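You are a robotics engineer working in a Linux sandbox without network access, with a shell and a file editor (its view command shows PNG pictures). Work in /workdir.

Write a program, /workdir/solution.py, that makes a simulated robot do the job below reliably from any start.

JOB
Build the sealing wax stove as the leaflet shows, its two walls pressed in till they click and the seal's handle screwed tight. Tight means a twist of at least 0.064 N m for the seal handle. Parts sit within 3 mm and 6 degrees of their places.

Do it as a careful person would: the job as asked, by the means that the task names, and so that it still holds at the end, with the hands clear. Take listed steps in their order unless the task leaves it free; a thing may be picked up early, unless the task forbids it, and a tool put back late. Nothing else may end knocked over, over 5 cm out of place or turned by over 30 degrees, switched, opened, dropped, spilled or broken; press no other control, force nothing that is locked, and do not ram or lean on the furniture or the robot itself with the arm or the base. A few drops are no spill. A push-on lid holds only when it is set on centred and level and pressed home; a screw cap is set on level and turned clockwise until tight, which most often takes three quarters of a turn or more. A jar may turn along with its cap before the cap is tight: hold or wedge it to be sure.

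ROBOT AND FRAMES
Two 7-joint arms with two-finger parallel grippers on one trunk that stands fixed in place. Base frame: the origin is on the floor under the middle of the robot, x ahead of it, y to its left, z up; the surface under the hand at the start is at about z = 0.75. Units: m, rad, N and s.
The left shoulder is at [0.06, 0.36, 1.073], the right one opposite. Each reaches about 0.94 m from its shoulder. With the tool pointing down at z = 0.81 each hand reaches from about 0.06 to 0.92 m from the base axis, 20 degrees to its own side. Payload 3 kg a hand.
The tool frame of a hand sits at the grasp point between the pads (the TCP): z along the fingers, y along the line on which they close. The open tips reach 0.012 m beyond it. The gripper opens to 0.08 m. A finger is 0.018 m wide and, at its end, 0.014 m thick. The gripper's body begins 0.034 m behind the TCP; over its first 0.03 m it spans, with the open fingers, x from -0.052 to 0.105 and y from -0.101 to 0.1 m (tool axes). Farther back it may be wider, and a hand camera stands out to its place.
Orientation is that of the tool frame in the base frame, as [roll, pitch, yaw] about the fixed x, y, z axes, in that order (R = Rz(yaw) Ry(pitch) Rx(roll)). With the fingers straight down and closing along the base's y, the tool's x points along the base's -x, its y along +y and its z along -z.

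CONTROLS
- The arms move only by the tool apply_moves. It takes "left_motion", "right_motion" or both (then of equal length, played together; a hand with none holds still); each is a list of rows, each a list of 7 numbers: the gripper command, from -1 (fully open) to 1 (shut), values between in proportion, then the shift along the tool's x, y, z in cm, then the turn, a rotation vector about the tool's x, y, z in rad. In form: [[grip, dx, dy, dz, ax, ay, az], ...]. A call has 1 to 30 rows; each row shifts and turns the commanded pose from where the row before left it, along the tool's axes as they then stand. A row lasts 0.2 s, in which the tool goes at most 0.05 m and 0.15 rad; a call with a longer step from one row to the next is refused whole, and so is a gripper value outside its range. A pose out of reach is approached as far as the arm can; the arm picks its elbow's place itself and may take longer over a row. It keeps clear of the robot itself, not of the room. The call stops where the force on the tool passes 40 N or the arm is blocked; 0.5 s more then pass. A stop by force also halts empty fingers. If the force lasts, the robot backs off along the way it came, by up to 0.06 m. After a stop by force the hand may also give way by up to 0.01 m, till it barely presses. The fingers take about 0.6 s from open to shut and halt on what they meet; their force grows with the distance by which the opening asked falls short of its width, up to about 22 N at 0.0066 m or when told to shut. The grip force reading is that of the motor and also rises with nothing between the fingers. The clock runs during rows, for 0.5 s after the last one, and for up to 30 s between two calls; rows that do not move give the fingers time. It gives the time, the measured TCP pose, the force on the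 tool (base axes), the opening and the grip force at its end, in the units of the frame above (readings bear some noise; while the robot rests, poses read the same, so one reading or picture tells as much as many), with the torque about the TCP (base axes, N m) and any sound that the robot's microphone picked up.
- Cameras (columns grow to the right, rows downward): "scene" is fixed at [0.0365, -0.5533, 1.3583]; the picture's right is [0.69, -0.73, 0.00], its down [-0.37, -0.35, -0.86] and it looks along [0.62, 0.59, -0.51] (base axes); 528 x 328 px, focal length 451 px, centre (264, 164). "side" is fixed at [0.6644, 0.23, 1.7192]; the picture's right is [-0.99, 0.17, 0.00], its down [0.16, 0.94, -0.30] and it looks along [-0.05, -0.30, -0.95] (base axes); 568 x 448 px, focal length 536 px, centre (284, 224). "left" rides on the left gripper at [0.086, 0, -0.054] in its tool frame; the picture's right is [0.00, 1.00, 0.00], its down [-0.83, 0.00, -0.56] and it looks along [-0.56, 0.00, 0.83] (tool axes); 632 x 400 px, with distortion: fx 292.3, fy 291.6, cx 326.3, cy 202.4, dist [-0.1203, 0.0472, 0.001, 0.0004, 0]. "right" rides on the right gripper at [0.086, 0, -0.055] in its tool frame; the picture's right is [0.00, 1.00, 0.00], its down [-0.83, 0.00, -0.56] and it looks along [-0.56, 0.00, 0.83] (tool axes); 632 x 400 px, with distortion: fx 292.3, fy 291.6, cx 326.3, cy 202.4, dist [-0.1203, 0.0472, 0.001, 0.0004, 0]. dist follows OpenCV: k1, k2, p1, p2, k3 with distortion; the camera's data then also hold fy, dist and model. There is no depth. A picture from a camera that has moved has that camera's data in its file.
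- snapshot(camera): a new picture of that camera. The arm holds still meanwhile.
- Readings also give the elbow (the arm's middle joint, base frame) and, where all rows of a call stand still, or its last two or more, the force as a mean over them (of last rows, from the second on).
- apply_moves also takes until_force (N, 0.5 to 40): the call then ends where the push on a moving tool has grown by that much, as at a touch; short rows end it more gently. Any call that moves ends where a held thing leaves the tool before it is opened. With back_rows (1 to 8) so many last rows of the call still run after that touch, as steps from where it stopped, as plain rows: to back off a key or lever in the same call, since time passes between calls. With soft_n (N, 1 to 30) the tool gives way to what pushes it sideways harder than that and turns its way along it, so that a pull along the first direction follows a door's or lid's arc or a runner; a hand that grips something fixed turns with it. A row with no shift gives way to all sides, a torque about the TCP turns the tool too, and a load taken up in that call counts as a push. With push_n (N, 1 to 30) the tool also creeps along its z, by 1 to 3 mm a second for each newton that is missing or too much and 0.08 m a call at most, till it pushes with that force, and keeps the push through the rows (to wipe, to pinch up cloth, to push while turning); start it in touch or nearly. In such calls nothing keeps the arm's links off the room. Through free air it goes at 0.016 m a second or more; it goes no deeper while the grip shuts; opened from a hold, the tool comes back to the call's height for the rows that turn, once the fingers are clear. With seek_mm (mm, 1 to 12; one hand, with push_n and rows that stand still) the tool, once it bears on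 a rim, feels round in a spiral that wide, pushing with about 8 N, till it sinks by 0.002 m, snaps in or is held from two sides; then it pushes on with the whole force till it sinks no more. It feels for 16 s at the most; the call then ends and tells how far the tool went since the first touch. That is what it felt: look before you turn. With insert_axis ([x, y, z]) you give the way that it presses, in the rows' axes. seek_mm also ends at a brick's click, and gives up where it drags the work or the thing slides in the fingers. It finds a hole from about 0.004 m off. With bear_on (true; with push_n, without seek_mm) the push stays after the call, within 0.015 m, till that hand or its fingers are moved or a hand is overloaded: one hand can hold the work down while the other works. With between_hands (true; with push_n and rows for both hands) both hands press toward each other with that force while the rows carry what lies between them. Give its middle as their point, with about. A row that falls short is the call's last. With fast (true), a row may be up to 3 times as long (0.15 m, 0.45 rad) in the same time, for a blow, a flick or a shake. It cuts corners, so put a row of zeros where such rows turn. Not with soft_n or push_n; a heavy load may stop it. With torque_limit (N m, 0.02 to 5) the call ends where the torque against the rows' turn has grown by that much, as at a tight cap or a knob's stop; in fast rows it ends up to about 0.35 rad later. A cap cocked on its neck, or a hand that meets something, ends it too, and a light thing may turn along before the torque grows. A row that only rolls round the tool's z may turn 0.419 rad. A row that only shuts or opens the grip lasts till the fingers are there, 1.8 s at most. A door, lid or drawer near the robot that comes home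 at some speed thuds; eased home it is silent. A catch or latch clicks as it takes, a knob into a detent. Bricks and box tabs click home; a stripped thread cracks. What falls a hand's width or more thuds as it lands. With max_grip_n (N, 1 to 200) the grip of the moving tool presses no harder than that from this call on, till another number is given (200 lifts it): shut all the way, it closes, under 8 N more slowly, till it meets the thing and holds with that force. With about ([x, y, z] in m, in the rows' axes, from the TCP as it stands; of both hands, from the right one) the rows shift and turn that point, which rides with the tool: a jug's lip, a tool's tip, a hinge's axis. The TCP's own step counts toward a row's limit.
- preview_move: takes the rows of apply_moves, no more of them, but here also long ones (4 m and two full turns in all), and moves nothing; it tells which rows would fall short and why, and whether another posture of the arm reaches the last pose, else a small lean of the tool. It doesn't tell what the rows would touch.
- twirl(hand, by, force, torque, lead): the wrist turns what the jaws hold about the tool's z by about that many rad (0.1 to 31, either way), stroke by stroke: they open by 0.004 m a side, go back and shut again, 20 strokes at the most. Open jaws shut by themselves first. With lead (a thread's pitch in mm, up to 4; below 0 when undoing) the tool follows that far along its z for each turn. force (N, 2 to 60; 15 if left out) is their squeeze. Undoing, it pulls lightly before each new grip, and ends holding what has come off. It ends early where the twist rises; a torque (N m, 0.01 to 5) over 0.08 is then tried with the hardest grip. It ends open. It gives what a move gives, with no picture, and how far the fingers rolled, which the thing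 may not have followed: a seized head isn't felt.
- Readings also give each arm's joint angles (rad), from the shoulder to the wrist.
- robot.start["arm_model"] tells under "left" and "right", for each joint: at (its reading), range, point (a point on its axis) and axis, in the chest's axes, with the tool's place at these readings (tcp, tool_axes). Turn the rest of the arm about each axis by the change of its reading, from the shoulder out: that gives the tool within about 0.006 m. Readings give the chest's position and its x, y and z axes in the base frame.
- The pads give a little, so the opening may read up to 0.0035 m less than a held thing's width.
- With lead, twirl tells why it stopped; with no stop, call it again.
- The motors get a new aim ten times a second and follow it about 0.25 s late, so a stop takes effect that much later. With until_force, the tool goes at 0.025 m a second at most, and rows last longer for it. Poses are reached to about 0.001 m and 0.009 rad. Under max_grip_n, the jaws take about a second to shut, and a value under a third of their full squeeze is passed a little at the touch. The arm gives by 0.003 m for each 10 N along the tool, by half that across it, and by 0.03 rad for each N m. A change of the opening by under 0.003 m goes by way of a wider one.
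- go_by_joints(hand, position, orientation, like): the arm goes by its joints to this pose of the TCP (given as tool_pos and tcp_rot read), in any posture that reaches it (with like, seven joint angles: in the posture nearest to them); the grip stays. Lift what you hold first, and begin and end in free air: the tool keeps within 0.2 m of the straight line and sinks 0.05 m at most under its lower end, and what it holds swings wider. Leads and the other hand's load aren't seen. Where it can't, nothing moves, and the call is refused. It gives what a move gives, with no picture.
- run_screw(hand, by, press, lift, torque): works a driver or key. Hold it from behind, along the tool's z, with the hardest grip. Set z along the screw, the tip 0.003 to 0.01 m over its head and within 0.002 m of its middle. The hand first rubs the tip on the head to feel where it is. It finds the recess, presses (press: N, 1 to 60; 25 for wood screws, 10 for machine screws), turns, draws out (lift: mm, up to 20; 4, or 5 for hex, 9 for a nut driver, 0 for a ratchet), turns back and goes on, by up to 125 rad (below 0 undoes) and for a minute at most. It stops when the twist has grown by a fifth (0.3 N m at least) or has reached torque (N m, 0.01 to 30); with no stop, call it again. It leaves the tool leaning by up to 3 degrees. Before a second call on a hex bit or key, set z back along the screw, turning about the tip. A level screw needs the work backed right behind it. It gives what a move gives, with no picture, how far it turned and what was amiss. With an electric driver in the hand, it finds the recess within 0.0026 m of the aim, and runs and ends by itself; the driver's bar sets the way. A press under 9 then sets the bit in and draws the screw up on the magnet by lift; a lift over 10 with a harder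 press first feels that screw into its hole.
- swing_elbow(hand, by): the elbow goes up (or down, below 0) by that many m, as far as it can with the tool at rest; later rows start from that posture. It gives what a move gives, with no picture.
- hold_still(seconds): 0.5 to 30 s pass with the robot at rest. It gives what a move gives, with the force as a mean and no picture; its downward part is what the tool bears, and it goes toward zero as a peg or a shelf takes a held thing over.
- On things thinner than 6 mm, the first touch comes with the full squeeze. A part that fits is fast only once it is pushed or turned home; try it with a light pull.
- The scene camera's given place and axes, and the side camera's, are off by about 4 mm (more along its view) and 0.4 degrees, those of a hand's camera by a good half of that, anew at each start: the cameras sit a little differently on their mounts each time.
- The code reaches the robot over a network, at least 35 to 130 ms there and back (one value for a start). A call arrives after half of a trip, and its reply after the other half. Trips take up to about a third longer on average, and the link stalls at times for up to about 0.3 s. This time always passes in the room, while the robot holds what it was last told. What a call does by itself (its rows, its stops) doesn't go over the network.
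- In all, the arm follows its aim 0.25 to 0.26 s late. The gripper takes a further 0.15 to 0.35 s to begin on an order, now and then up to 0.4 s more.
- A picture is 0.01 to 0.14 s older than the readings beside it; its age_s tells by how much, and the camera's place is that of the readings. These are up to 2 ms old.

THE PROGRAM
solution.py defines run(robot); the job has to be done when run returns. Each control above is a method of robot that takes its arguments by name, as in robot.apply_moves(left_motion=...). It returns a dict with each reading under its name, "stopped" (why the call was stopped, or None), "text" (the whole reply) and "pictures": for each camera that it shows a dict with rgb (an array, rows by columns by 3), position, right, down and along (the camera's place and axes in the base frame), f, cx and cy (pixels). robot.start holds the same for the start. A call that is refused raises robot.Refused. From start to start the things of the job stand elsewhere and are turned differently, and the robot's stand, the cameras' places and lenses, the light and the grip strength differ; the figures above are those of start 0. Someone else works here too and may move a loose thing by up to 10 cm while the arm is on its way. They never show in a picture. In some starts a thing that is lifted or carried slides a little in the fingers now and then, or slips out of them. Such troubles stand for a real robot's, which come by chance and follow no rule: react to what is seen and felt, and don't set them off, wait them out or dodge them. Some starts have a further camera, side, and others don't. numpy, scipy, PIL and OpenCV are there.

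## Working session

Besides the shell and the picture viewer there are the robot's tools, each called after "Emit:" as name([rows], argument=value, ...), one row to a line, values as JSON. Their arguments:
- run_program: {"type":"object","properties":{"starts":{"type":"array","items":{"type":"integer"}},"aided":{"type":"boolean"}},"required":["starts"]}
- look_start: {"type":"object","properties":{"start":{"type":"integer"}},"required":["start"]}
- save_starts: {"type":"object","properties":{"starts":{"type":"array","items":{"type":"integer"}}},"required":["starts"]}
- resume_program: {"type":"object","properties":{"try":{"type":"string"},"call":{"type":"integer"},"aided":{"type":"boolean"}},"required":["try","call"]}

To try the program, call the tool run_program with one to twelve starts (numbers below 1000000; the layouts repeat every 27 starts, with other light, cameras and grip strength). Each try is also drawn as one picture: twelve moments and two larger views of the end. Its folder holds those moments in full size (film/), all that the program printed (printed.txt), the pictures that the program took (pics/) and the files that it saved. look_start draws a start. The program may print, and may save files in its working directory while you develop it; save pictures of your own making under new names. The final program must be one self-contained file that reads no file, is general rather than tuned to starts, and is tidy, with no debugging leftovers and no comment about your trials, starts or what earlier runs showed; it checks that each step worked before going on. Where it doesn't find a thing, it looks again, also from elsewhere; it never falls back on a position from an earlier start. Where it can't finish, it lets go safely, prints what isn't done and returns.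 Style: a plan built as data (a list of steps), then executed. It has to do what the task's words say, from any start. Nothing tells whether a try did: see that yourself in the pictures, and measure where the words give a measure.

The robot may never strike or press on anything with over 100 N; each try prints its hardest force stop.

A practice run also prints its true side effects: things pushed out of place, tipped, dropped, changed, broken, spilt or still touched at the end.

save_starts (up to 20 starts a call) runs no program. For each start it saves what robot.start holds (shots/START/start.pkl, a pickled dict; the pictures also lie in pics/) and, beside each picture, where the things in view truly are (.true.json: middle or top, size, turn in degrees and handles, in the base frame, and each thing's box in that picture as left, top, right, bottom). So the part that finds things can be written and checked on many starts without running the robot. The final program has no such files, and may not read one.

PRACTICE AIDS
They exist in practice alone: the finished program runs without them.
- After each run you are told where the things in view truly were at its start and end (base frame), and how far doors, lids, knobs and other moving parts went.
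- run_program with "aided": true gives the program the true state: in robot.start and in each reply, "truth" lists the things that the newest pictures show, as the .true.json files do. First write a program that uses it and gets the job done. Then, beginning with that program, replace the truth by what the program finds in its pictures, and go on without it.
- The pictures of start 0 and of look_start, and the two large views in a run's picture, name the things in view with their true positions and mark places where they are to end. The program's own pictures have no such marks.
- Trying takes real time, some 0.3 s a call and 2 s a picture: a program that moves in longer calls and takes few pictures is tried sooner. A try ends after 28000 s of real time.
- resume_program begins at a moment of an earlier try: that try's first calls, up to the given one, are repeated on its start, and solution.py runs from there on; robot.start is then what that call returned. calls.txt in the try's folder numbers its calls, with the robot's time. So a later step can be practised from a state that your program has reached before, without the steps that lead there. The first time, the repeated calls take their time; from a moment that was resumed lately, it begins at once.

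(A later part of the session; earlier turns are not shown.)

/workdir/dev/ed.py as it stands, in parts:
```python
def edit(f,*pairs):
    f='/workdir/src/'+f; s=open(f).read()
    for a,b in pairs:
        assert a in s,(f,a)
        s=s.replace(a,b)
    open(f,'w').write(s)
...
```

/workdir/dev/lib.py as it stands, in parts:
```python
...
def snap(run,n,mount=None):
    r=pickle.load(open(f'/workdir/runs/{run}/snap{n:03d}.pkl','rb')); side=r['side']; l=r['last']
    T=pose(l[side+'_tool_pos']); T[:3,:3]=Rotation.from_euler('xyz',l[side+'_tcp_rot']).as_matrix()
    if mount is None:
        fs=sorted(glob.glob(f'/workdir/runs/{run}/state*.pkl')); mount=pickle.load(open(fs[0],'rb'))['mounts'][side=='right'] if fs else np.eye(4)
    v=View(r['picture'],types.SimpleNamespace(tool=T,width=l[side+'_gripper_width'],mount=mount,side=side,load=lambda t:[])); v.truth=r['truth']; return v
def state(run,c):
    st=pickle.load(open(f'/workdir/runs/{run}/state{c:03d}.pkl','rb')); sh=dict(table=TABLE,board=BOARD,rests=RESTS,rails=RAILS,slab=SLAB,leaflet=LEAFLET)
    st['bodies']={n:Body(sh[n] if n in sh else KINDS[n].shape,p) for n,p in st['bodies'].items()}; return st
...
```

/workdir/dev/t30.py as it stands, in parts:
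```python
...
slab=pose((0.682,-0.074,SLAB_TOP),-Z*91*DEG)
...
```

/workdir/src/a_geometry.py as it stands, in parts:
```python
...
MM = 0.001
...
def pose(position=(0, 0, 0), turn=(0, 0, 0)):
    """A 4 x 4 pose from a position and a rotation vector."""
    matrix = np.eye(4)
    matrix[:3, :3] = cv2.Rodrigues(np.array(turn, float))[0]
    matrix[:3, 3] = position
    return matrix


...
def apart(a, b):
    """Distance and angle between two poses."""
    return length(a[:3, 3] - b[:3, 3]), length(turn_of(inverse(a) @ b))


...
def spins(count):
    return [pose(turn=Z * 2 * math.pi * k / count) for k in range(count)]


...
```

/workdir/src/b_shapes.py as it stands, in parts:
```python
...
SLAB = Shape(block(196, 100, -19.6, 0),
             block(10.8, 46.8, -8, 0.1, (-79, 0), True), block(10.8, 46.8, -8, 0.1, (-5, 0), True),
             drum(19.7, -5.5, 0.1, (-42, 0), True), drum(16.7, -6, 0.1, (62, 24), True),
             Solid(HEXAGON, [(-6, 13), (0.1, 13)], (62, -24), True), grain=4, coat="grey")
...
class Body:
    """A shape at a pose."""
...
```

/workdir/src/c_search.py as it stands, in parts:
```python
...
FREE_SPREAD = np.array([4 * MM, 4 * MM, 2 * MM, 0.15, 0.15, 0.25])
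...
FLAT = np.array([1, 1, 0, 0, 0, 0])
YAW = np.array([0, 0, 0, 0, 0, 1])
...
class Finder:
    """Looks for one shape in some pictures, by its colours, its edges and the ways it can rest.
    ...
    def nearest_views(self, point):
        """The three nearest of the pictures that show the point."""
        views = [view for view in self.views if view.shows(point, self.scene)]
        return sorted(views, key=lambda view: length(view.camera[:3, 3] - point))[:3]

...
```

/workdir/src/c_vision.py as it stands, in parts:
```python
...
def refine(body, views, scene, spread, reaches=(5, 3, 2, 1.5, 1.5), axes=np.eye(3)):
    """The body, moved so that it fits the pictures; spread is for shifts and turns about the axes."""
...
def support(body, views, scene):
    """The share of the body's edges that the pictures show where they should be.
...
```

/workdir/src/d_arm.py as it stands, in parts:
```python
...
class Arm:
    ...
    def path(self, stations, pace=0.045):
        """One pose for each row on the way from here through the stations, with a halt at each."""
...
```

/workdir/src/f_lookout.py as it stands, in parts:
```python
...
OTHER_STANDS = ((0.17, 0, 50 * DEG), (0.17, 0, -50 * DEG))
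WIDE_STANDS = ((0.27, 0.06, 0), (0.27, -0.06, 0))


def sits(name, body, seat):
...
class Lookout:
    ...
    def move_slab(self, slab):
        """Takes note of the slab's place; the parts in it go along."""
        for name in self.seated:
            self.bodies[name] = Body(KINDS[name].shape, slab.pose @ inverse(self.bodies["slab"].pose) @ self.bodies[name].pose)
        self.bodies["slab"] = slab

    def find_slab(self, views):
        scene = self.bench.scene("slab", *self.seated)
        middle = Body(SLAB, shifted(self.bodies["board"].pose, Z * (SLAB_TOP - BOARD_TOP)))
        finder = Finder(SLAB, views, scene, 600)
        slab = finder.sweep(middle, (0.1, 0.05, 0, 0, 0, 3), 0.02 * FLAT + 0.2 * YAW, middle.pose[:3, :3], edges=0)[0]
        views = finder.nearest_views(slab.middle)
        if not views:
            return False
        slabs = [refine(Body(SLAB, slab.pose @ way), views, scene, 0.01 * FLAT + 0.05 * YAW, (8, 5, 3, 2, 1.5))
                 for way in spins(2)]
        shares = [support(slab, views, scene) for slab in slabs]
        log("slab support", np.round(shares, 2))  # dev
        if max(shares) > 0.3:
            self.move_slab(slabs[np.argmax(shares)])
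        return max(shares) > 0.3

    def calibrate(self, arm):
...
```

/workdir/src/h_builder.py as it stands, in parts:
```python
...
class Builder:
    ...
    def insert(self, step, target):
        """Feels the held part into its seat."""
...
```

```bash
cd /workdir && cat src/h_builder.py
```

```text
from g_planner import *  # dev


# ---------------------------------------------------------------------------- building

ATTEMPTS = 12
SQUEEZE = 15
TWIST, PITCH = 0.12, 1.25


class Builder:
    """Carries out the steps of the plan and checks each of them."""

    def __init__(self, robot):
        self.robot = Listener(robot)
        self.bench = Bench(self.robot)
        self.lookout, self.planner = Lookout(self.bench), Planner(self.bench)
        self.bodies, self.seated = self.bench.bodies, self.lookout.seated
        self.arm = self.bench.arms[0]
        self.set_aside = set()
        self.misses = collections.defaultdict(lambda: np.zeros(3))

    def seat_of(self, step):
        return self.bodies[step.host].pose @ pose(np.array(step.place) * MM)

    def is_at_seat(self, step):
        """Tells whether the part is known to be in its seat or just on top of it."""
        return {step.part, step.host} <= self.bodies.keys() and self.bodies[step.part].tilt < 15 * DEG \
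            and apart(self.bodies[step.part].pose, self.seat_of(step))[0] < 14 * MM

    def plan_hold(self, step, arms):
        """The part goes straight to its seat unless that is impossible or, the first time, very awkward."""
        seat = self.seat_of(step)
        hold = self.planner.to_seat(step, seat, arms)
        if hold and (hold.cost < 8 or step.part in self.set_aside):
            return hold
        return self.planner.to_spare_spot(step.part, seat, arms) or hold

    def trade_for_twin(self, name):
        """Lets a part that has fallen over change names with a like one that stands."""
        for twin, kind in KINDS.items():
            if kind is KINDS[name] and twin in self.bodies and twin not in self.seated \
                    and self.bodies[twin].tilt < 20 * DEG < self.bodies[name].tilt:
                self.bodies[name], self.bodies[twin] = self.bodies[twin], self.bodies[name]
                return True
        return False

    def prepare(self, step):
        """Sees the part with the hand that is to take it, and gives the hold; None if it is in its seat."""
        if step.part not in self.bodies:
            self.lookout.locate(step.part)
        hold = self.plan_hold(step, self.bench.arms)
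        for _ in range(2):
            arm = hold.arm if hold else self.bench.nearest_arm(self.bodies[step.part].middle)
            self.lookout.locate(step.part, arm)
            if self.trade_for_twin(step.part):
                return self.prepare(step)
            if step.fastening != "screw" and sits(step.part, self.bodies[step.part], self.seat_of(step)):
                return None
            hold = self.plan_hold(step, self.bench.arms)
            own = self.plan_hold(step, [arm]) if hold and hold.arm is not arm else hold
            if own and own.direct == hold.direct and own.cost < hold.cost + 2:
                return own
        if not hold:
            self.shove(step.part)
            raise Trouble(f"no hand could take the {step.part} where it lay")
        return hold

    def shove(self, name):
        """Pushes a part that lies awkwardly to where there is more room."""
        self.arm, first, last = self.planner.to_shove(name)
        log("SHOVE", name, self.arm.side, describe(first), describe(last))  # dev
        self.arm.opening = 0
        self.bench.travel(self.arm, shifted(first, Z * 0.04))
        if not self.arm.glide(first, 4 * MM, until_force=4):
            self.arm.glide(last, 4 * MM, until_force=6)
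            self.bodies[name] = Body(KINDS[name].shape, shifted(self.bodies[name].pose, (self.arm.tool - first)[:3, 3]))
            self.arm.glide(shifted(self.arm.tool, 0.1 * (first - last)[:3, 3]))

    def grasp(self, name, hold):
        arm, body = hold.arm, self.bodies[name]
        self.arm, arm.opening, tool = arm, hold.opening, body.pose @ hold.grasp
        log("PICK", name, arm.side, "cost %.1f" % hold.cost, describe(tool), "w%.0f" % (hold.width * 1000), describe(hold.target @ hold.grasp), "" if hold.direct else "ASIDE")  # dev
        above = shifted(tool, Z * (points_of([body])[:, 2].max() - carry(tool, TIPS)[:, 2].min() + 10 * MM))
        self.bench.travel(arm, shifted(above, Z * 15 * MM))
        arm.glide(above)
        if not self.lookout.still_there(name, self.bench.snap(arm)):
            raise Trouble(f"the {name} is no longer where it was")
        if arm.glide(tool, 4 * MM, until_force=4) and arm.tool[2, 3] > tool[2, 3] + 1.5 * MM:
            raise Trouble(f"the fingers met something on their way down to the {name}")
        arm.set_opening(0, max_grip_n=SQUEEZE)
        if not -4.5 * MM < arm.width - hold.width < 2.5 * MM:
            raise Trouble(f"the fingers did not close on the {name} as they should")
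        arm.held = Body(body.shape, shifted(inverse(hold.grasp), (inverse(arm.tool) @ tool)[:3, 3] * (1, 0, 1)))
        del self.bodies[name]

    def lift(self):
        return self.arm.glide(shifted(self.arm.tool, Z * 0.02), 5 * MM)

    def holds(self, hold):
        return bool(self.arm.held) and self.arm.width > hold.width - 4.5 * MM

    def tool_for(self, target, rise=0.0):
        """The tool's pose that has the held part at the target, or so many mm above it."""
        return shifted(target, Z * rise * MM) @ inverse(self.arm.held.pose)

    def height_over(self, target):
        """How many mm the held part is above the target."""
        return (self.arm.load(self.arm.tool)[0].middle - carry(target, self.arm.held.shape.middle))[2] / MM

    def line_up(self, step, on_slab):
        """Brings the held part to just above its seat, and gives the pose that it will have there."""
        arm, target = self.arm, self.bodies["slab"].pose @ on_slab
        self.bench.travel(arm, arm.raised(self.tool_for(target, step.depth + 20)))
        for rise in (10, 3):
            view = self.bench.snap(arm)
            if not self.lookout.track_load(view):
                raise Trouble(f"the {step.part} does not show between the fingers")
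            if not self.lookout.track_slab([view]):
                self.lookout.follow_slab(arm)
                raise Trouble("the slab was no longer where it had been")
            target = self.bodies["slab"].pose @ on_slab
            devtools.drop_low(self, step, rise)  # dev
            if arm.glide(self.tool_for(target, step.depth + rise), 4 * MM, until_force=5):
                raise Trouble(f"the {step.part} met something above its seat")
        target = shifted(target, -arm.tool[:3, :3] @ self.misses[step, arm])
        target = devtools.fumble(step.part, target)  # dev
        arm.settle(self.tool_for(target, step.depth + 1.5))
        return target

    def push_down(self, force, **options):
        rows, down = self.arm.rows([], still=3), -self.arm.tool[2, :3]
        return self.arm.play(rows, push_n=force, insert_axis=down.tolist(), **options)

    def insert(self, step, target):
        """Feels the held part into its seat."""
        log("  over rim", describe(self.arm.load(self.arm.tool)[0]), "target", describe(target))  # dev
        clicks = self.clicks()
        self.arm.glide(self.tool_for(target, step.slide or -1.5), MM, until_force=2.5)
        log("  height %.1f" % self.height_over(target), "off", ((self.arm.load(self.arm.tool)[0].pose - target)[:2, 3] / MM).round(1))  # dev
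        check(step.part, self.arm.load(self.arm.tool)[0])  # dev
        if step.fastening == "click":
            if self.clicks() <= clicks:
                self.push_down(12, seek_mm=3)
            if self.height_over(target) > 2.5:
                raise Trouble(f"the {step.part} does not go into its slot")
        elif step.fastening == "screw":
            self.screw(step, target)
        elif not step.slide and self.height_over(target) > step.depth - 2.3:
            self.push_down(6, seek_mm=3)
            log("  height %.1f" % self.height_over(target))  # dev
            if self.height_over(target) > step.depth - 1:
                raise Trouble(f"the {step.part} does not go into its well")

    def screw(self, step, target):
        """Turns the held part down its stud till it sits there and twice withstands the twist."""
        arm, grip, by, held_fast = self.arm, KINDS[step.part].grips[0], 4, 0
        arm.held = None
        for _ in range(9):
            reply = arm.note(self.robot.twirl(hand=arm.side, by=by, force=SQUEEZE, torque=TWIST, lead=PITCH))
            arm.set_opening((grip.width + 14) * MM)
            if not self.lookout.track_on_stud(step.part, target, self.bench.snap(arm)):
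                raise Trouble(f"the {step.part} did not stay on its stud")
            gap = max(0, (self.bodies[step.part].pose - target)[2, 3] / MM)
            held_fast = held_fast + 1 if "twist" in (reply["stopped"] or "") and gap < 2 else 0
            if held_fast == 2:
                return
            by = min(18.0, 6 + float(gap) / PITCH * 2 * math.pi)
            tool = pose(carry(target, Z * (grip.high - 3 + gap / 2) * MM), Z * arm.bearing(arm.tool)[6]) @ DOWN
            if arm.glide(tool, 4 * MM, until_force=4):
                raise Trouble(f"the fingers met something beside the {step.part}")
        raise Trouble(f"the {step.part} does not get tight")

    def let_go(self, name):
        """Opens the fingers a little and takes them straight up."""
        arm = self.arm
        if arm.opening < arm.width - 2 * MM:
            arm.set_opening(arm.width + RELEASE + 1.5 * MM)
        for body in arm.load(arm.tool):
            self.bodies[name] = body
            check(name, body)  # dev
        arm.held = None
        arm.glide(shifted(arm.tool, Z * 0.03), 8 * MM)

    def put_down(self, name, target):
        self.bench.travel(self.arm, self.arm.raised(self.tool_for(target, 25)))
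        self.lookout.track_load(self.bench.snap(self.arm))
        self.arm.glide(self.tool_for(target, 8), 5 * MM, until_force=4)
        self.arm.glide(self.tool_for(target, -5), MM, until_force=2.5)
        self.let_go(name)
        self.set_aside.add(name)

    def put_in(self, step, hold):
        """Takes the held part to its seat, with a few tries."""
        on_slab = inverse(self.bodies["slab"].pose) @ hold.target
        for tries_left in (2, 1, 0):
            try:
                return self.insert(step, self.line_up(step, on_slab))
            except Trouble as trouble:
                if not tries_left or not self.holds(hold):
                    raise
                print(f"Trying again, as {trouble}.")
                log("TROUBLE", trouble)  # dev
                self.lift()

    def free_hand(self, name, hold):
        """Leaves the hand empty and clear after trouble."""
        arm = self.arm
        if self.holds(hold):
            with contextlib.suppress(Trouble):
                self.lift()
                return self.put_down(name, self.planner.way_down(arm, hold.target))
        for body in arm.load(arm.tool):
            points = points_of([body])
            fall = Z * (ground(points, self.bench.scene()) - points[:, 2]).max()
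            if self.holds(hold):
                arm.glide(shifted(arm.tool, fall), 2 * MM, until_force=2.5)
            else:
                self.bodies[name], arm.held = Body(body.shape, shifted(body.pose, fall)), None
        self.let_go(name)

    def verify(self, step):
        """Sees from two sides, or else from two more, whether the part sits in its seat."""
        seen = self.bodies[step.part]
        for stands in (CLOSE_STANDS, OTHER_STANDS):
            views = self.bench.look(self.arm, self.bodies[step.part].middle, stands)
            if views and not self.lookout.track_slab(views):
                self.lookout.follow_slab(self.arm)
            elif views:
                seen, seated = self.lookout.in_seat(step, views)
                if seated:
                    return True
        print(f"The {step.part} is not seen in its seat.")
        log("TROUBLE not in seat", step.part)  # dev
        self.seated.remove(step.part)
        self.bodies[step.part] = seen
        return False

    def inspect(self):
        """Tells whether all that has been fitted is still in its place, from the top down."""
        middle, fitted, covered = self.bodies["slab"].middle + Z * 0.03, len(self.seated), set()
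        self.arm = self.bench.nearest_arm(middle)
        views = self.bench.look(self.arm, middle, CLOSE_STANDS)
        if not self.lookout.track_slab(views):
            self.lookout.follow_slab(self.arm)
        for step in reversed(PLAN):
            if step.part in set(self.seated) - covered and not self.lookout.in_seat(step, views)[1]:
                self.verify(step)
            if self.is_at_seat(step):
                covered.update(step.covers)
        return len(self.seated) == fitted

    def clicks(self):
        return self.robot.sounds.count("snap") - self.robot.sounds.count("pop")

    def loose_walls(self):
        """The fitted walls, unless all of them have been heard to click and none to come loose again."""
        walls = [name for name in WALLS if name in self.seated]
        return walls if self.clicks() < len(walls) else []

    def press_walls(self):
        """Presses on each wall in turn, harder from round to round, till all have clicked."""
        for force, name in itertools.product((2.5, 2.5, 4, 4, 6, 9), self.loose_walls()[::-1]):
            if self.loose_walls():
                self.arm, tool = self.planner.to_press(name)
                log("PRESS", name, self.arm.side, describe(tool))  # dev
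                self.arm.opening = 0
                self.bench.travel(self.arm, shifted(tool, Z * 0.02))
                self.arm.glide(shifted(tool, Z * 5 * MM), 5 * MM)
                self.arm.glide(shifted(self.arm.tool, -Z * 14 * MM), MM, until_force=force)
                self.lift()
        if self.loose_walls():
            raise Trouble("a wall does not stay clicked in")

    def count_seated(self, step):
        self.bodies[step.part] = Body(KINDS[step.part].shape, self.seat_of(step))
        self.seated.append(step.part)

    def attempt(self, step):
        """One try at a step. It may end with the part put down where it is easier to take.
        If a part that should slide home stays beside its seat, the hand allows for that next time."""
        hold = self.prepare(step)
        if not hold:
            return self.count_seated(step)
        started = step.fastening == "screw" and self.is_at_seat(step)
        try:
            self.grasp(step.part, hold)
            if started:
                self.screw(step, self.seat_of(step))
            elif self.lift() or not self.holds(hold):
                raise Trouble(f"the {step.part} did not come up with the hand")
            elif devtools.drop(self, step, globals()):  # dev
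                raise Trouble("dropped on purpose")  # dev
            elif hold.direct:
                self.put_in(step, hold)
            else:
                return self.put_down(step.part, hold.target)
        except Exception:
            self.free_hand(step.part, hold)
            raise
        self.let_go(step.part)
        self.count_seated(step)
        axes = self.arm.tool[:3, :3]
        if not self.verify(step) and step.slide:
            miss = (self.bodies[step.part].pose - self.seat_of(step))[:3, 3] * (1, 1, 0)
            self.misses[step, hold.arm] += axes.T @ unit(miss) * 0.8 * MM

    def open_steps(self):
        return [step for step in PLAN if step.part not in self.seated and step.part in devtools.CONF.get('only', step.part)]  # dev
        return [step for step in PLAN if step.part not in self.seated]

    def build(self):
        """Works through the open steps. After trouble, and at the end, all that is fitted is looked over."""
        if not devtools.restore(self, globals()):  # dev
            self.lookout.take_stock()
        attempts, in_doubt = collections.Counter(), False
        while attempts[len(self.seated)] < ATTEMPTS:
            attempts[len(self.seated)] += 1
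            try:
                if in_doubt and self.seated:
                    for step in self.open_steps()[:1]:
                        self.lookout.locate(step.part)
                    self.inspect()
                in_doubt = False
                self.press_walls()
                devtools.G.part = ([step.part for step in self.open_steps()] + ["end"])[0]; devtools.keep(self, devtools.G.part)  # dev
                if self.open_steps():
                    self.attempt(self.open_steps()[0])
                elif self.inspect() and not self.loose_walls():
                    return
            except Trouble as trouble:
                print(f"Trying again, as {trouble}.")
                log("TROUBLE", trouble)  # dev
                attempts[len(self.seated)] += 5 * isinstance(trouble, Missing)
                in_doubt = True
        raise Trouble("trying again does not help")


def run(robot):
    robot = devtools.Spy(robot)  # dev
    builder = Builder(robot)
    try:
        builder.build()
        print("The stove is built.")
    except Exception as trouble:
        import traceback; log("STOP", traceback.format_exc())  # dev
        undone = [step.part for step in builder.open_steps()] + builder.loose_walls()
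        print(f"Stopped: {trouble}. Not done: {', '.join(undone) or 'the last check'}.")
    for arm in builder.bench.arms:
        with contextlib.suppress(Trouble):
            builder.bench.park(arm)
```

```bash
cd /workdir && cat dev/lib.py dev/report.py dev/ed.py && ls runs | tail -40 && head -30 runs/025_start57/log.txt && df -h /workdir | tail -1
```

```text
import sys, pickle, json, glob, time, types
sys.path.insert(0,'/workdir/src'); sys.path.insert(0,'/workdir')
from f_lookout import *
np.set_printoptions(precision=2,suppress=True,linewidth=170)
FIX={'left':pose(np.array([-0.06,1.27,0.37])/1e3,np.array([-1.38,4.16,-7.62])/1e3),'right':pose(np.array([.19,3.43,4.65])/1e3,np.array([4.94,6.23,-8.31])/1e3)}
def old(run,names):
    out=[]
    for n in names:
        r=pickle.load(open(f'/workdir/runs/{run}/{n}.pkl','rb')); side,p=list(r['pictures'].items())[0]
        T=np.eye(4); T[:3,3],T[:3,:3]=r['tool']
        arm=types.SimpleNamespace(tool=T,width=r['last'][side+'_gripper_width'] if 'last' in r else 0.08,mount=FIX[side],side=side)
        out.append(View(p,arm))
    return out
def draw(v,bodies,scene=(),size=310,span=None,gamma=0.7,dots=True):
    b=bodies[0]; c=v.project(b.middle); d=length(v.camera[:3,3]-b.middle); s=(span or 2.3*b.shape.radius)/d*v.focal[0]
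    M=np.array([[s/size,0,c[0]-s/2],[0,s/size,c[1]-s/2]])
    im=cv2.warpAffine(v.rgb,M,(size,size),flags=cv2.INTER_CUBIC|cv2.WARP_INVERSE_MAP)
    im=(255*(im/255.)**gamma).astype(np.uint8)
    for b,col in zip(bodies,[(0,255,0),(255,0,255),(255,255,0),(0,255,255)]*5):
        if not dots: break
        for q in (v.project(carry(b.pose,v.outline(b,list(scene))[:,0]))-M[:,2])*size/s:
            cv2.circle(im,(int(round(q[0])),int(round(q[1]))),1,col,-1)
    return im
def save(ims,cols=6,f='/tmp/a.png'):
    h=max(i.shape[0] for i in ims); w=max(i.shape[1] for i in ims); rows=(len(ims)+cols-1)//cols
    W=np.zeros((h*rows,w*min(cols,len(ims)),3),np.uint8)
    for k,i in enumerate(ims): W[h*(k//cols):h*(k//cols)+i.shape[0],w*(k%cols):w*(k%cols)+i.shape[1]]=i
    cv2.imwrite(f,W[...,::-1])
def label(im,t,y=14):
    cv2.putText(im,t,(3,y),0,0.45,(0,0,0),3); cv2.putText(im,t,(3,y),0,0.45,(255,255,0),1); return im
def desc(P):
    return '(%.1f %.1f %.1f) tilt %.1f yaw %.1f'%(*(P[:3,3]*1000),angle_between(P[:3,2],Z)/DEG,math.atan2(P[1,0],P[0,0])/DEG)
def snap(run,n,mount=None):
    r=pickle.load(open(f'/workdir/runs/{run}/snap{n:03d}.pkl','rb')); side=r['side']; l=r['last']
    T=pose(l[side+'_tool_pos']); T[:3,:3]=Rotation.from_euler('xyz',l[side+'_tcp_rot']).as_matrix()
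    if mount is None:
        fs=sorted(glob.glob(f'/workdir/runs/{run}/state*.pkl')); mount=pickle.load(open(fs[0],'rb'))['mounts'][side=='right'] if fs else np.eye(4)
    v=View(r['picture'],types.SimpleNamespace(tool=T,width=l[side+'_gripper_width'],mount=mount,side=side,load=lambda t:[])); v.truth=r['truth']; return v
def state(run,c):
    st=pickle.load(open(f'/workdir/runs/{run}/state{c:03d}.pkl','rb')); sh=dict(table=TABLE,board=BOARD,rests=RESTS,rails=RAILS,slab=SLAB,leaflet=LEAFLET)
    st['bodies']={n:Body(sh[n] if n in sh else KINDS[n].shape,p) for n,p in st['bodies'].items()}; return st
def crop(v,point,span,size=420,gamma=0.6):
    c=v.project(np.array(point)); s=span/length(v.camera[:3,3]-point)*v.focal[0]
    im=cv2.warpAffine(v.rgb,np.array([[s/size,0,c[0]-s/2],[0,s/size,c[1]-s/2]]),(size,size),flags=cv2.INTER_CUBIC|cv2.WARP_INVERSE_MAP)
    return (255*(im/255.)**gamma).astype(np.uint8)
def pic(run,n,side,mount=None,width=0.08):
    """a view from the pics/ folder of a try; the tool is taken from the nominal camera place"""
    f=f'/workdir/runs/{run}/pics/{n:03d}_{side}'; p=json.load(open(f+'.json')); p['rgb']=cv2.imread(f+'.png')[...,::-1].copy()
    C=pose(p['position']); C[:3,:3]=Rotation.from_matrix(np.transpose([p['right'],p['down'],p['along']])).as_matrix()
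    E=pose((0.086,0,-0.054)); E[:3,:3]=Rotation.from_matrix(np.transpose([[0,1,0],[-.83,0,-.56],[-.56,0,.83]])).as_matrix()
    arm=types.SimpleNamespace(tool=C@inverse(E),width=width,mount=np.eye(4) if mount is None else mount,side=side,load=lambda t:[])
    return View(p,arm)
"""python dev/report.py 017 : short account of each try of a run"""
import sys,glob,re
for d in sorted(glob.glob('/workdir/runs/%s_start*'%sys.argv[1]),key=lambda d:int(d.split('start')[-1])):
    L=open(d+'/log.txt').read().split('\n'); o=[]
    for l in L:
        m=re.match(r'\s*([\d.]+) c(\d+) s(\d+) (.*)',l)
        if not m: continue
        t,c,s,r=m.groups()
        if r.startswith('STATE'): o.append('|'+r[6:].split(' call')[0].split()[-1][:4])
        if r.startswith('PICK'): o.append(r.split(' cost')[0][-5:].strip()[0]+('^' if 'ASIDE' in r else ''))
        if r.startswith('TROUBLE'): o.append('!!s%s[%s]'%(s,r[8:].replace('the ','')[:60]))
        if r.split(' ')[0] in('PRESS','SHOVE','FUMBLE','STOP'): o.append(r.split(' ')[0])
        if r.startswith('DROP'): o.append('DROP'+r[-4:])
        for h in re.findall(r"heard: ([^']*)",r): o.append('<'+h+'>')
        if 'preview:' in r: o.append('~')
    print(d.split('start')[-1],' '.join(o),t+'s')
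def edit(f,*pairs):
    f='/workdir/src/'+f; s=open(f).read()
    for a,b in pairs:
        assert a in s,(f,a)
        s=s.replace(a,b)
    open(f,'w').write(s)
def between(f,a,b,new):
    f='/workdir/src/'+f; s=open(f).read(); i=s.index(a); j=s.index(b,i) if b else len(s)
    open(f,'w').write(s[:i]+new+s[j:])
020_start16
020_start2
020_start4
020_start5
020_start6
020_start7
021_start28
021_start35
021_start39
021_start44
021_start46
021_start47
021_start48
021_start53
022_start27
022_start36
022_start45
022_start49
022_start50
022_start51
023_start101
023_start102
024_start101
024_start27
024_start36
024_start44
024_start45
024_start49
024_start54
024_start55
025_start56
025_start57
025_start58
025_start59
025_start60
025_start61
025_start62
025_start63
025_start64
025_start65
  16.5 c11 s2    > swing r {'by': 0.3}   z957.6 F [-0.5, -0.4, -0.2] M [0.03, -0.04, -0.02] w80.1
  21.8 c20 s5 slab support [0.31 0.4 ]
  30.7 c29 s8 mount right [-5.  -0.3 -0.6 -0.2  2.5 -4.7  1.5 -4.6 -4. ] [np.float64(0.62), np.float64(0.53), np.float64(0.66)]
  43.9 c39 s11 mount left [-0.1 -0.5 -1.1  3.9 -1.5  5.5 -3.7 -1.8 -1.4] [np.float64(0.8), np.float64(0.57), np.float64(0.71)]
  43.9 c39 s11 board (646.9 53.6 758.7) T0.0 y-45.0
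  43.9 c39 s11 leaflet (795.9 95.0 750.0) T25.0 y-45.0
  43.9 c39 s11   candidate hob 0.55 (462.7 159.3 767.1) T0.0 y-45.1
  43.9 c39 s11     TRUTH hob err [-0.3  0.3  0.1] tilt 0/0 yaw -45/-45.0
  43.9 c39 s11   candidate first wall 0.42 (561.2 217.1 758.7) T0.0 y-46.7
  43.9 c39 s11   candidate first wall 0.41 (519.2 258.3 758.9) T0.0 y-45.2
  43.9 c39 s11   candidate first wall 0.44 (519.2 258.3 758.7) T0.0 y135.1
  43.9 c39 s11   candidate first wall 0.49 (558.1 227.5 759.7) T10.2 y100.5
  43.9 c39 s11     TRUTH first wall err [-2.7  6.6 -0. ] tilt 10/0 yaw 100/-45.0
  43.9 c39 s11   candidate second wall 0.4 (519.2 258.4 758.9) T0.0 y-45.2
  43.9 c39 s11   candidate second wall 0.41 (519.2 258.3 758.7) T0.0 y-44.9
  43.9 c39 s11   candidate second wall -0.0 (742.1 -239.1 750.5) T7.6 y-135.6
  43.9 c39 s11   candidate second wall 0.0 (605.4 -80.2 750.0) T0.0 y37.9
  43.9 c39 s11     TRUTH second wall err [-0.8  0.3 -0.6] tilt 0/0 yaw -45/-45.0
  43.9 c39 s11   candidate seal handle 0.68 (824.4 -261.6 750.9) T0.0 y66.1
  43.9 c39 s11     TRUTH seal handle err [-0.6  0.4  0.9] tilt 0/0 yaw 66/176.0
  43.9 c39 s11   candidate seal head 0.51 (847.0 -61.9 759.3) T0.0 y-84.7
  43.9 c39 s11     TRUTH seal head err [-0.   0.1  1.5] tilt 0/0 yaw -85/94.0
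  43.9 c39 s11   candidate pan 0.41 (740.6 -206.2 755.2) T25.3 y36.6
  43.9 c39 s11     TRUTH pan err [0.1 0.8 0. ] tilt 25/24 yaw 37/37.0
  43.9 c39 s11   candidate pot 0.74 (607.6 -76.4 756.3) T21.1 y-142.8
  43.9 c39 s11     TRUTH pot err [-1.2 -0.1  0.9] tilt 21/22 yaw -143/114.0
  43.9 c39 s11   candidate tea light 0.69 (524.8 82.0 758.2) T0.0 y-162.3
  43.9 c39 s11     TRUTH tea light err [-0.2 -0.  -0.8] tilt 0/0 yaw -162/-121.0
  56.2 c45 s13   candidate second wall 0.6 (518.4 258.2 759.5) T0.0 y-44.8
  56.2 c45 s13     TRUTH second wall err [-1.6  0.2  0.2] tilt 0/0 yaw -45/-45.0
/dev/vda        252G  5.7G   76G   7% /
```

```bash
cd /workdir && cat > dev/t32.py <<'E'
import sys; sys.path.insert(0,'/workdir/dev')
from lib import *
import os
for d in sorted(glob.glob('/workdir/runs/02[0145]_start*')):
    run=os.path.basename(d)
    fs=sorted(glob.glob(d+'/state*.pkl'))
    if not fs: continue
    st=state(run,int(fs[0][-7:-4])); B=st['bodies']
    views=[snap(run,n,np.eye(4)) for n in range(1,6)]
    scene=[B[n] for n in('table','board','rests','rails','leaflet')]
    f=Finder(SLAB,views,scene,600); vs=f.nearest_views(B['slab'].middle)
    start=B['slab'].pose@pose((0.003,-0.002,0),Z*0.02)
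    slabs=[refine(Body(SLAB,start@w),vs,scene,0.01*FLAT+0.05*YAW,(8,5,3,2,1.5)) for w in spins(2)]
    a=[support(s,vs,scene) for s in slabs]
    b=[np.mean([support(refine(s,[v],scene,FREE_SPREAD*(1,1,2,0.05,0.05,0.1),(4,3,2,1.5)),[v],scene) for v in vs]) for s in slabs]
    close=[snap(run,n) for n in range(6,12)]
    c=[support(refine(Body(SLAB,B['slab'].pose@w),close,scene,2*MM*FLAT+0.02*YAW,(4,3,2,1.5)),close,scene) for w in spins(2)]
    print(run,np.round(a,2),'%.2f'%(a[0]-a[1]),np.round(b,2),'%.2f'%(b[0]-b[1]),np.round(c,2),'%.2f'%(c[0]-c[1]))
E
time python dev/t32.py
```

```text
020_start13 [0.52 0.34] 0.18 [0.75 0.47] 0.27 [0.61 0.39] 0.22
020_start15 [0.56 0.36] 0.20 [0.73 0.49] 0.25 [0.61 0.38] 0.23
020_start16 [0.44 0.3 ] 0.14 [0.8  0.49] 0.31 [0.59 0.36] 0.23
020_start2 [0.46 0.31] 0.16 [0.76 0.46] 0.30 [0.65 0.42] 0.23
020_start4 [0.58 0.36] 0.22 [0.74 0.49] 0.26 [0.62 0.39] 0.23
020_start5 [0.49 0.31] 0.18 [0.74 0.47] 0.27 [0.58 0.35] 0.22
020_start6 [0.43 0.27] 0.16 [0.78 0.48] 0.30 [0.61 0.39] 0.22
020_start7 [0.59 0.38] 0.20 [0.73 0.47] 0.26 [0.61 0.39] 0.22
021_start28 [0.36 0.28] 0.08 [0.75 0.48] 0.27 [0.63 0.4 ] 0.23
021_start35 [0.56 0.37] 0.19 [0.78 0.51] 0.26 [0.67 0.41] 0.26
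021_start39 [0.52 0.37] 0.15 [0.79 0.5 ] 0.29 [0.69 0.42] 0.28
021_start44 [0.57 0.35] 0.22 [0.72 0.46] 0.26 [0.63 0.4 ] 0.23
021_start46 [0.5  0.35] 0.15 [0.77 0.48] 0.30 [0.62 0.39] 0.22
021_start47 [0.56 0.34] 0.22 [0.76 0.5 ] 0.26 [0.64 0.4 ] 0.24
021_start48 [0.43 0.3 ] 0.13 [0.82 0.49] 0.33 [0.62 0.39] 0.23
021_start53 [0.61 0.43] 0.18 [0.75 0.47] 0.27 [0.61 0.37] 0.24
024_start101 [0.62 0.4 ] 0.21 [0.74 0.47] 0.27 [0.6  0.37] 0.22
024_start27 [0.57 0.39] 0.17 [0.73 0.46] 0.27 [0.7 0.4] 0.29
024_start36 [0.36 0.22] 0.14 [0.77 0.45] 0.32 [0.62 0.39] 0.22
024_start44 [0.55 0.35] 0.20 [0.72 0.47] 0.25 [0.64 0.4 ] 0.23
024_start45 [0.62 0.4 ] 0.22 [0.8  0.48] 0.32 [0.64 0.41] 0.23
024_start49 [0.59 0.38] 0.21 [0.74 0.46] 0.28 [0.6  0.36] 0.25
024_start54 [0.59 0.4 ] 0.19 [0.77 0.48] 0.29 [0.7 0.4] 0.29
024_start55 [0.68 0.44] 0.24 [0.76 0.53] 0.23 [0.63 0.42] 0.21
025_start56 [0.57 0.37] 0.20 [0.73 0.44] 0.29 [0.65 0.43] 0.22
025_start57 [0.38 0.31] 0.07 [0.73 0.43] 0.30 [0.63 0.41] 0.22
025_start58 [0.31 0.23] 0.08 [0.79 0.48] 0.32 [0.61 0.4 ] 0.21
025_start59 [0.61 0.39] 0.23 [0.7  0.45] 0.25 [0.62 0.4 ] 0.22
025_start60 [0.55 0.34] 0.21 [0.74 0.46] 0.28 [0.63 0.4 ] 0.23
025_start61 [0.34 0.27] 0.07 [0.75 0.39] 0.36 [0.64 0.4 ] 0.23
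025_start62 [0.58 0.41] 0.17 [0.78 0.48] 0.30 [0.69 0.42] 0.27
025_start63 [0.58 0.38] 0.20 [0.72 0.44] 0.28 [0.6  0.35] 0.25
025_start64 [0.67 0.46] 0.21 [0.75 0.52] 0.23 [0.65 0.43] 0.22
025_start65 [0.51 0.32] 0.18 [0.75 0.47] 0.28 [0.62 0.4 ] 0.22
real	0m31.776s
user	0m31.241s
sys	0m0.436s
```

```bash
cd /workdir && PYTHONPATH=dev python - <<'E'
from ed import *
edit('f_lookout.py',
('''        shares = [support(slab, views, scene) for slab in slabs]
        log("slab support", np.round(shares, 2))  # dev
        if max(shares) > 0.3:
            self.move_slab(slabs[np.argmax(shares)])
        return max(shares) > 0.3
''','''        if self.seated:
            slabs = [min(slabs, key=lambda slab: apart(slab.pose, self.bodies["slab"].pose)[1])]
        shares = [np.mean([support(refine(slab, [view], scene, MOUNT_SPREAD, (4, 3, 2, 1.5)), [view], scene)
                           for view in views]) for slab in slabs]
        log("slab support", np.round(shares, 2))  # dev
        if max(shares) > 0.35:
            self.move_slab(slabs[np.argmax(shares)])
        return max(shares) > 0.35
'''),
('''WIDE_STANDS = ((0.27, 0.06, 0), (0.27, -0.06, 0))
''','''WIDE_STANDS = ((0.27, 0.06, 0), (0.27, -0.06, 0))
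MOUNT_SPREAD = (4 * MM, 4 * MM, 4 * MM, 0.008, 0.008, 0.025)
'''))
E
python build.py dev
```

```text
dev 1997 lines
```

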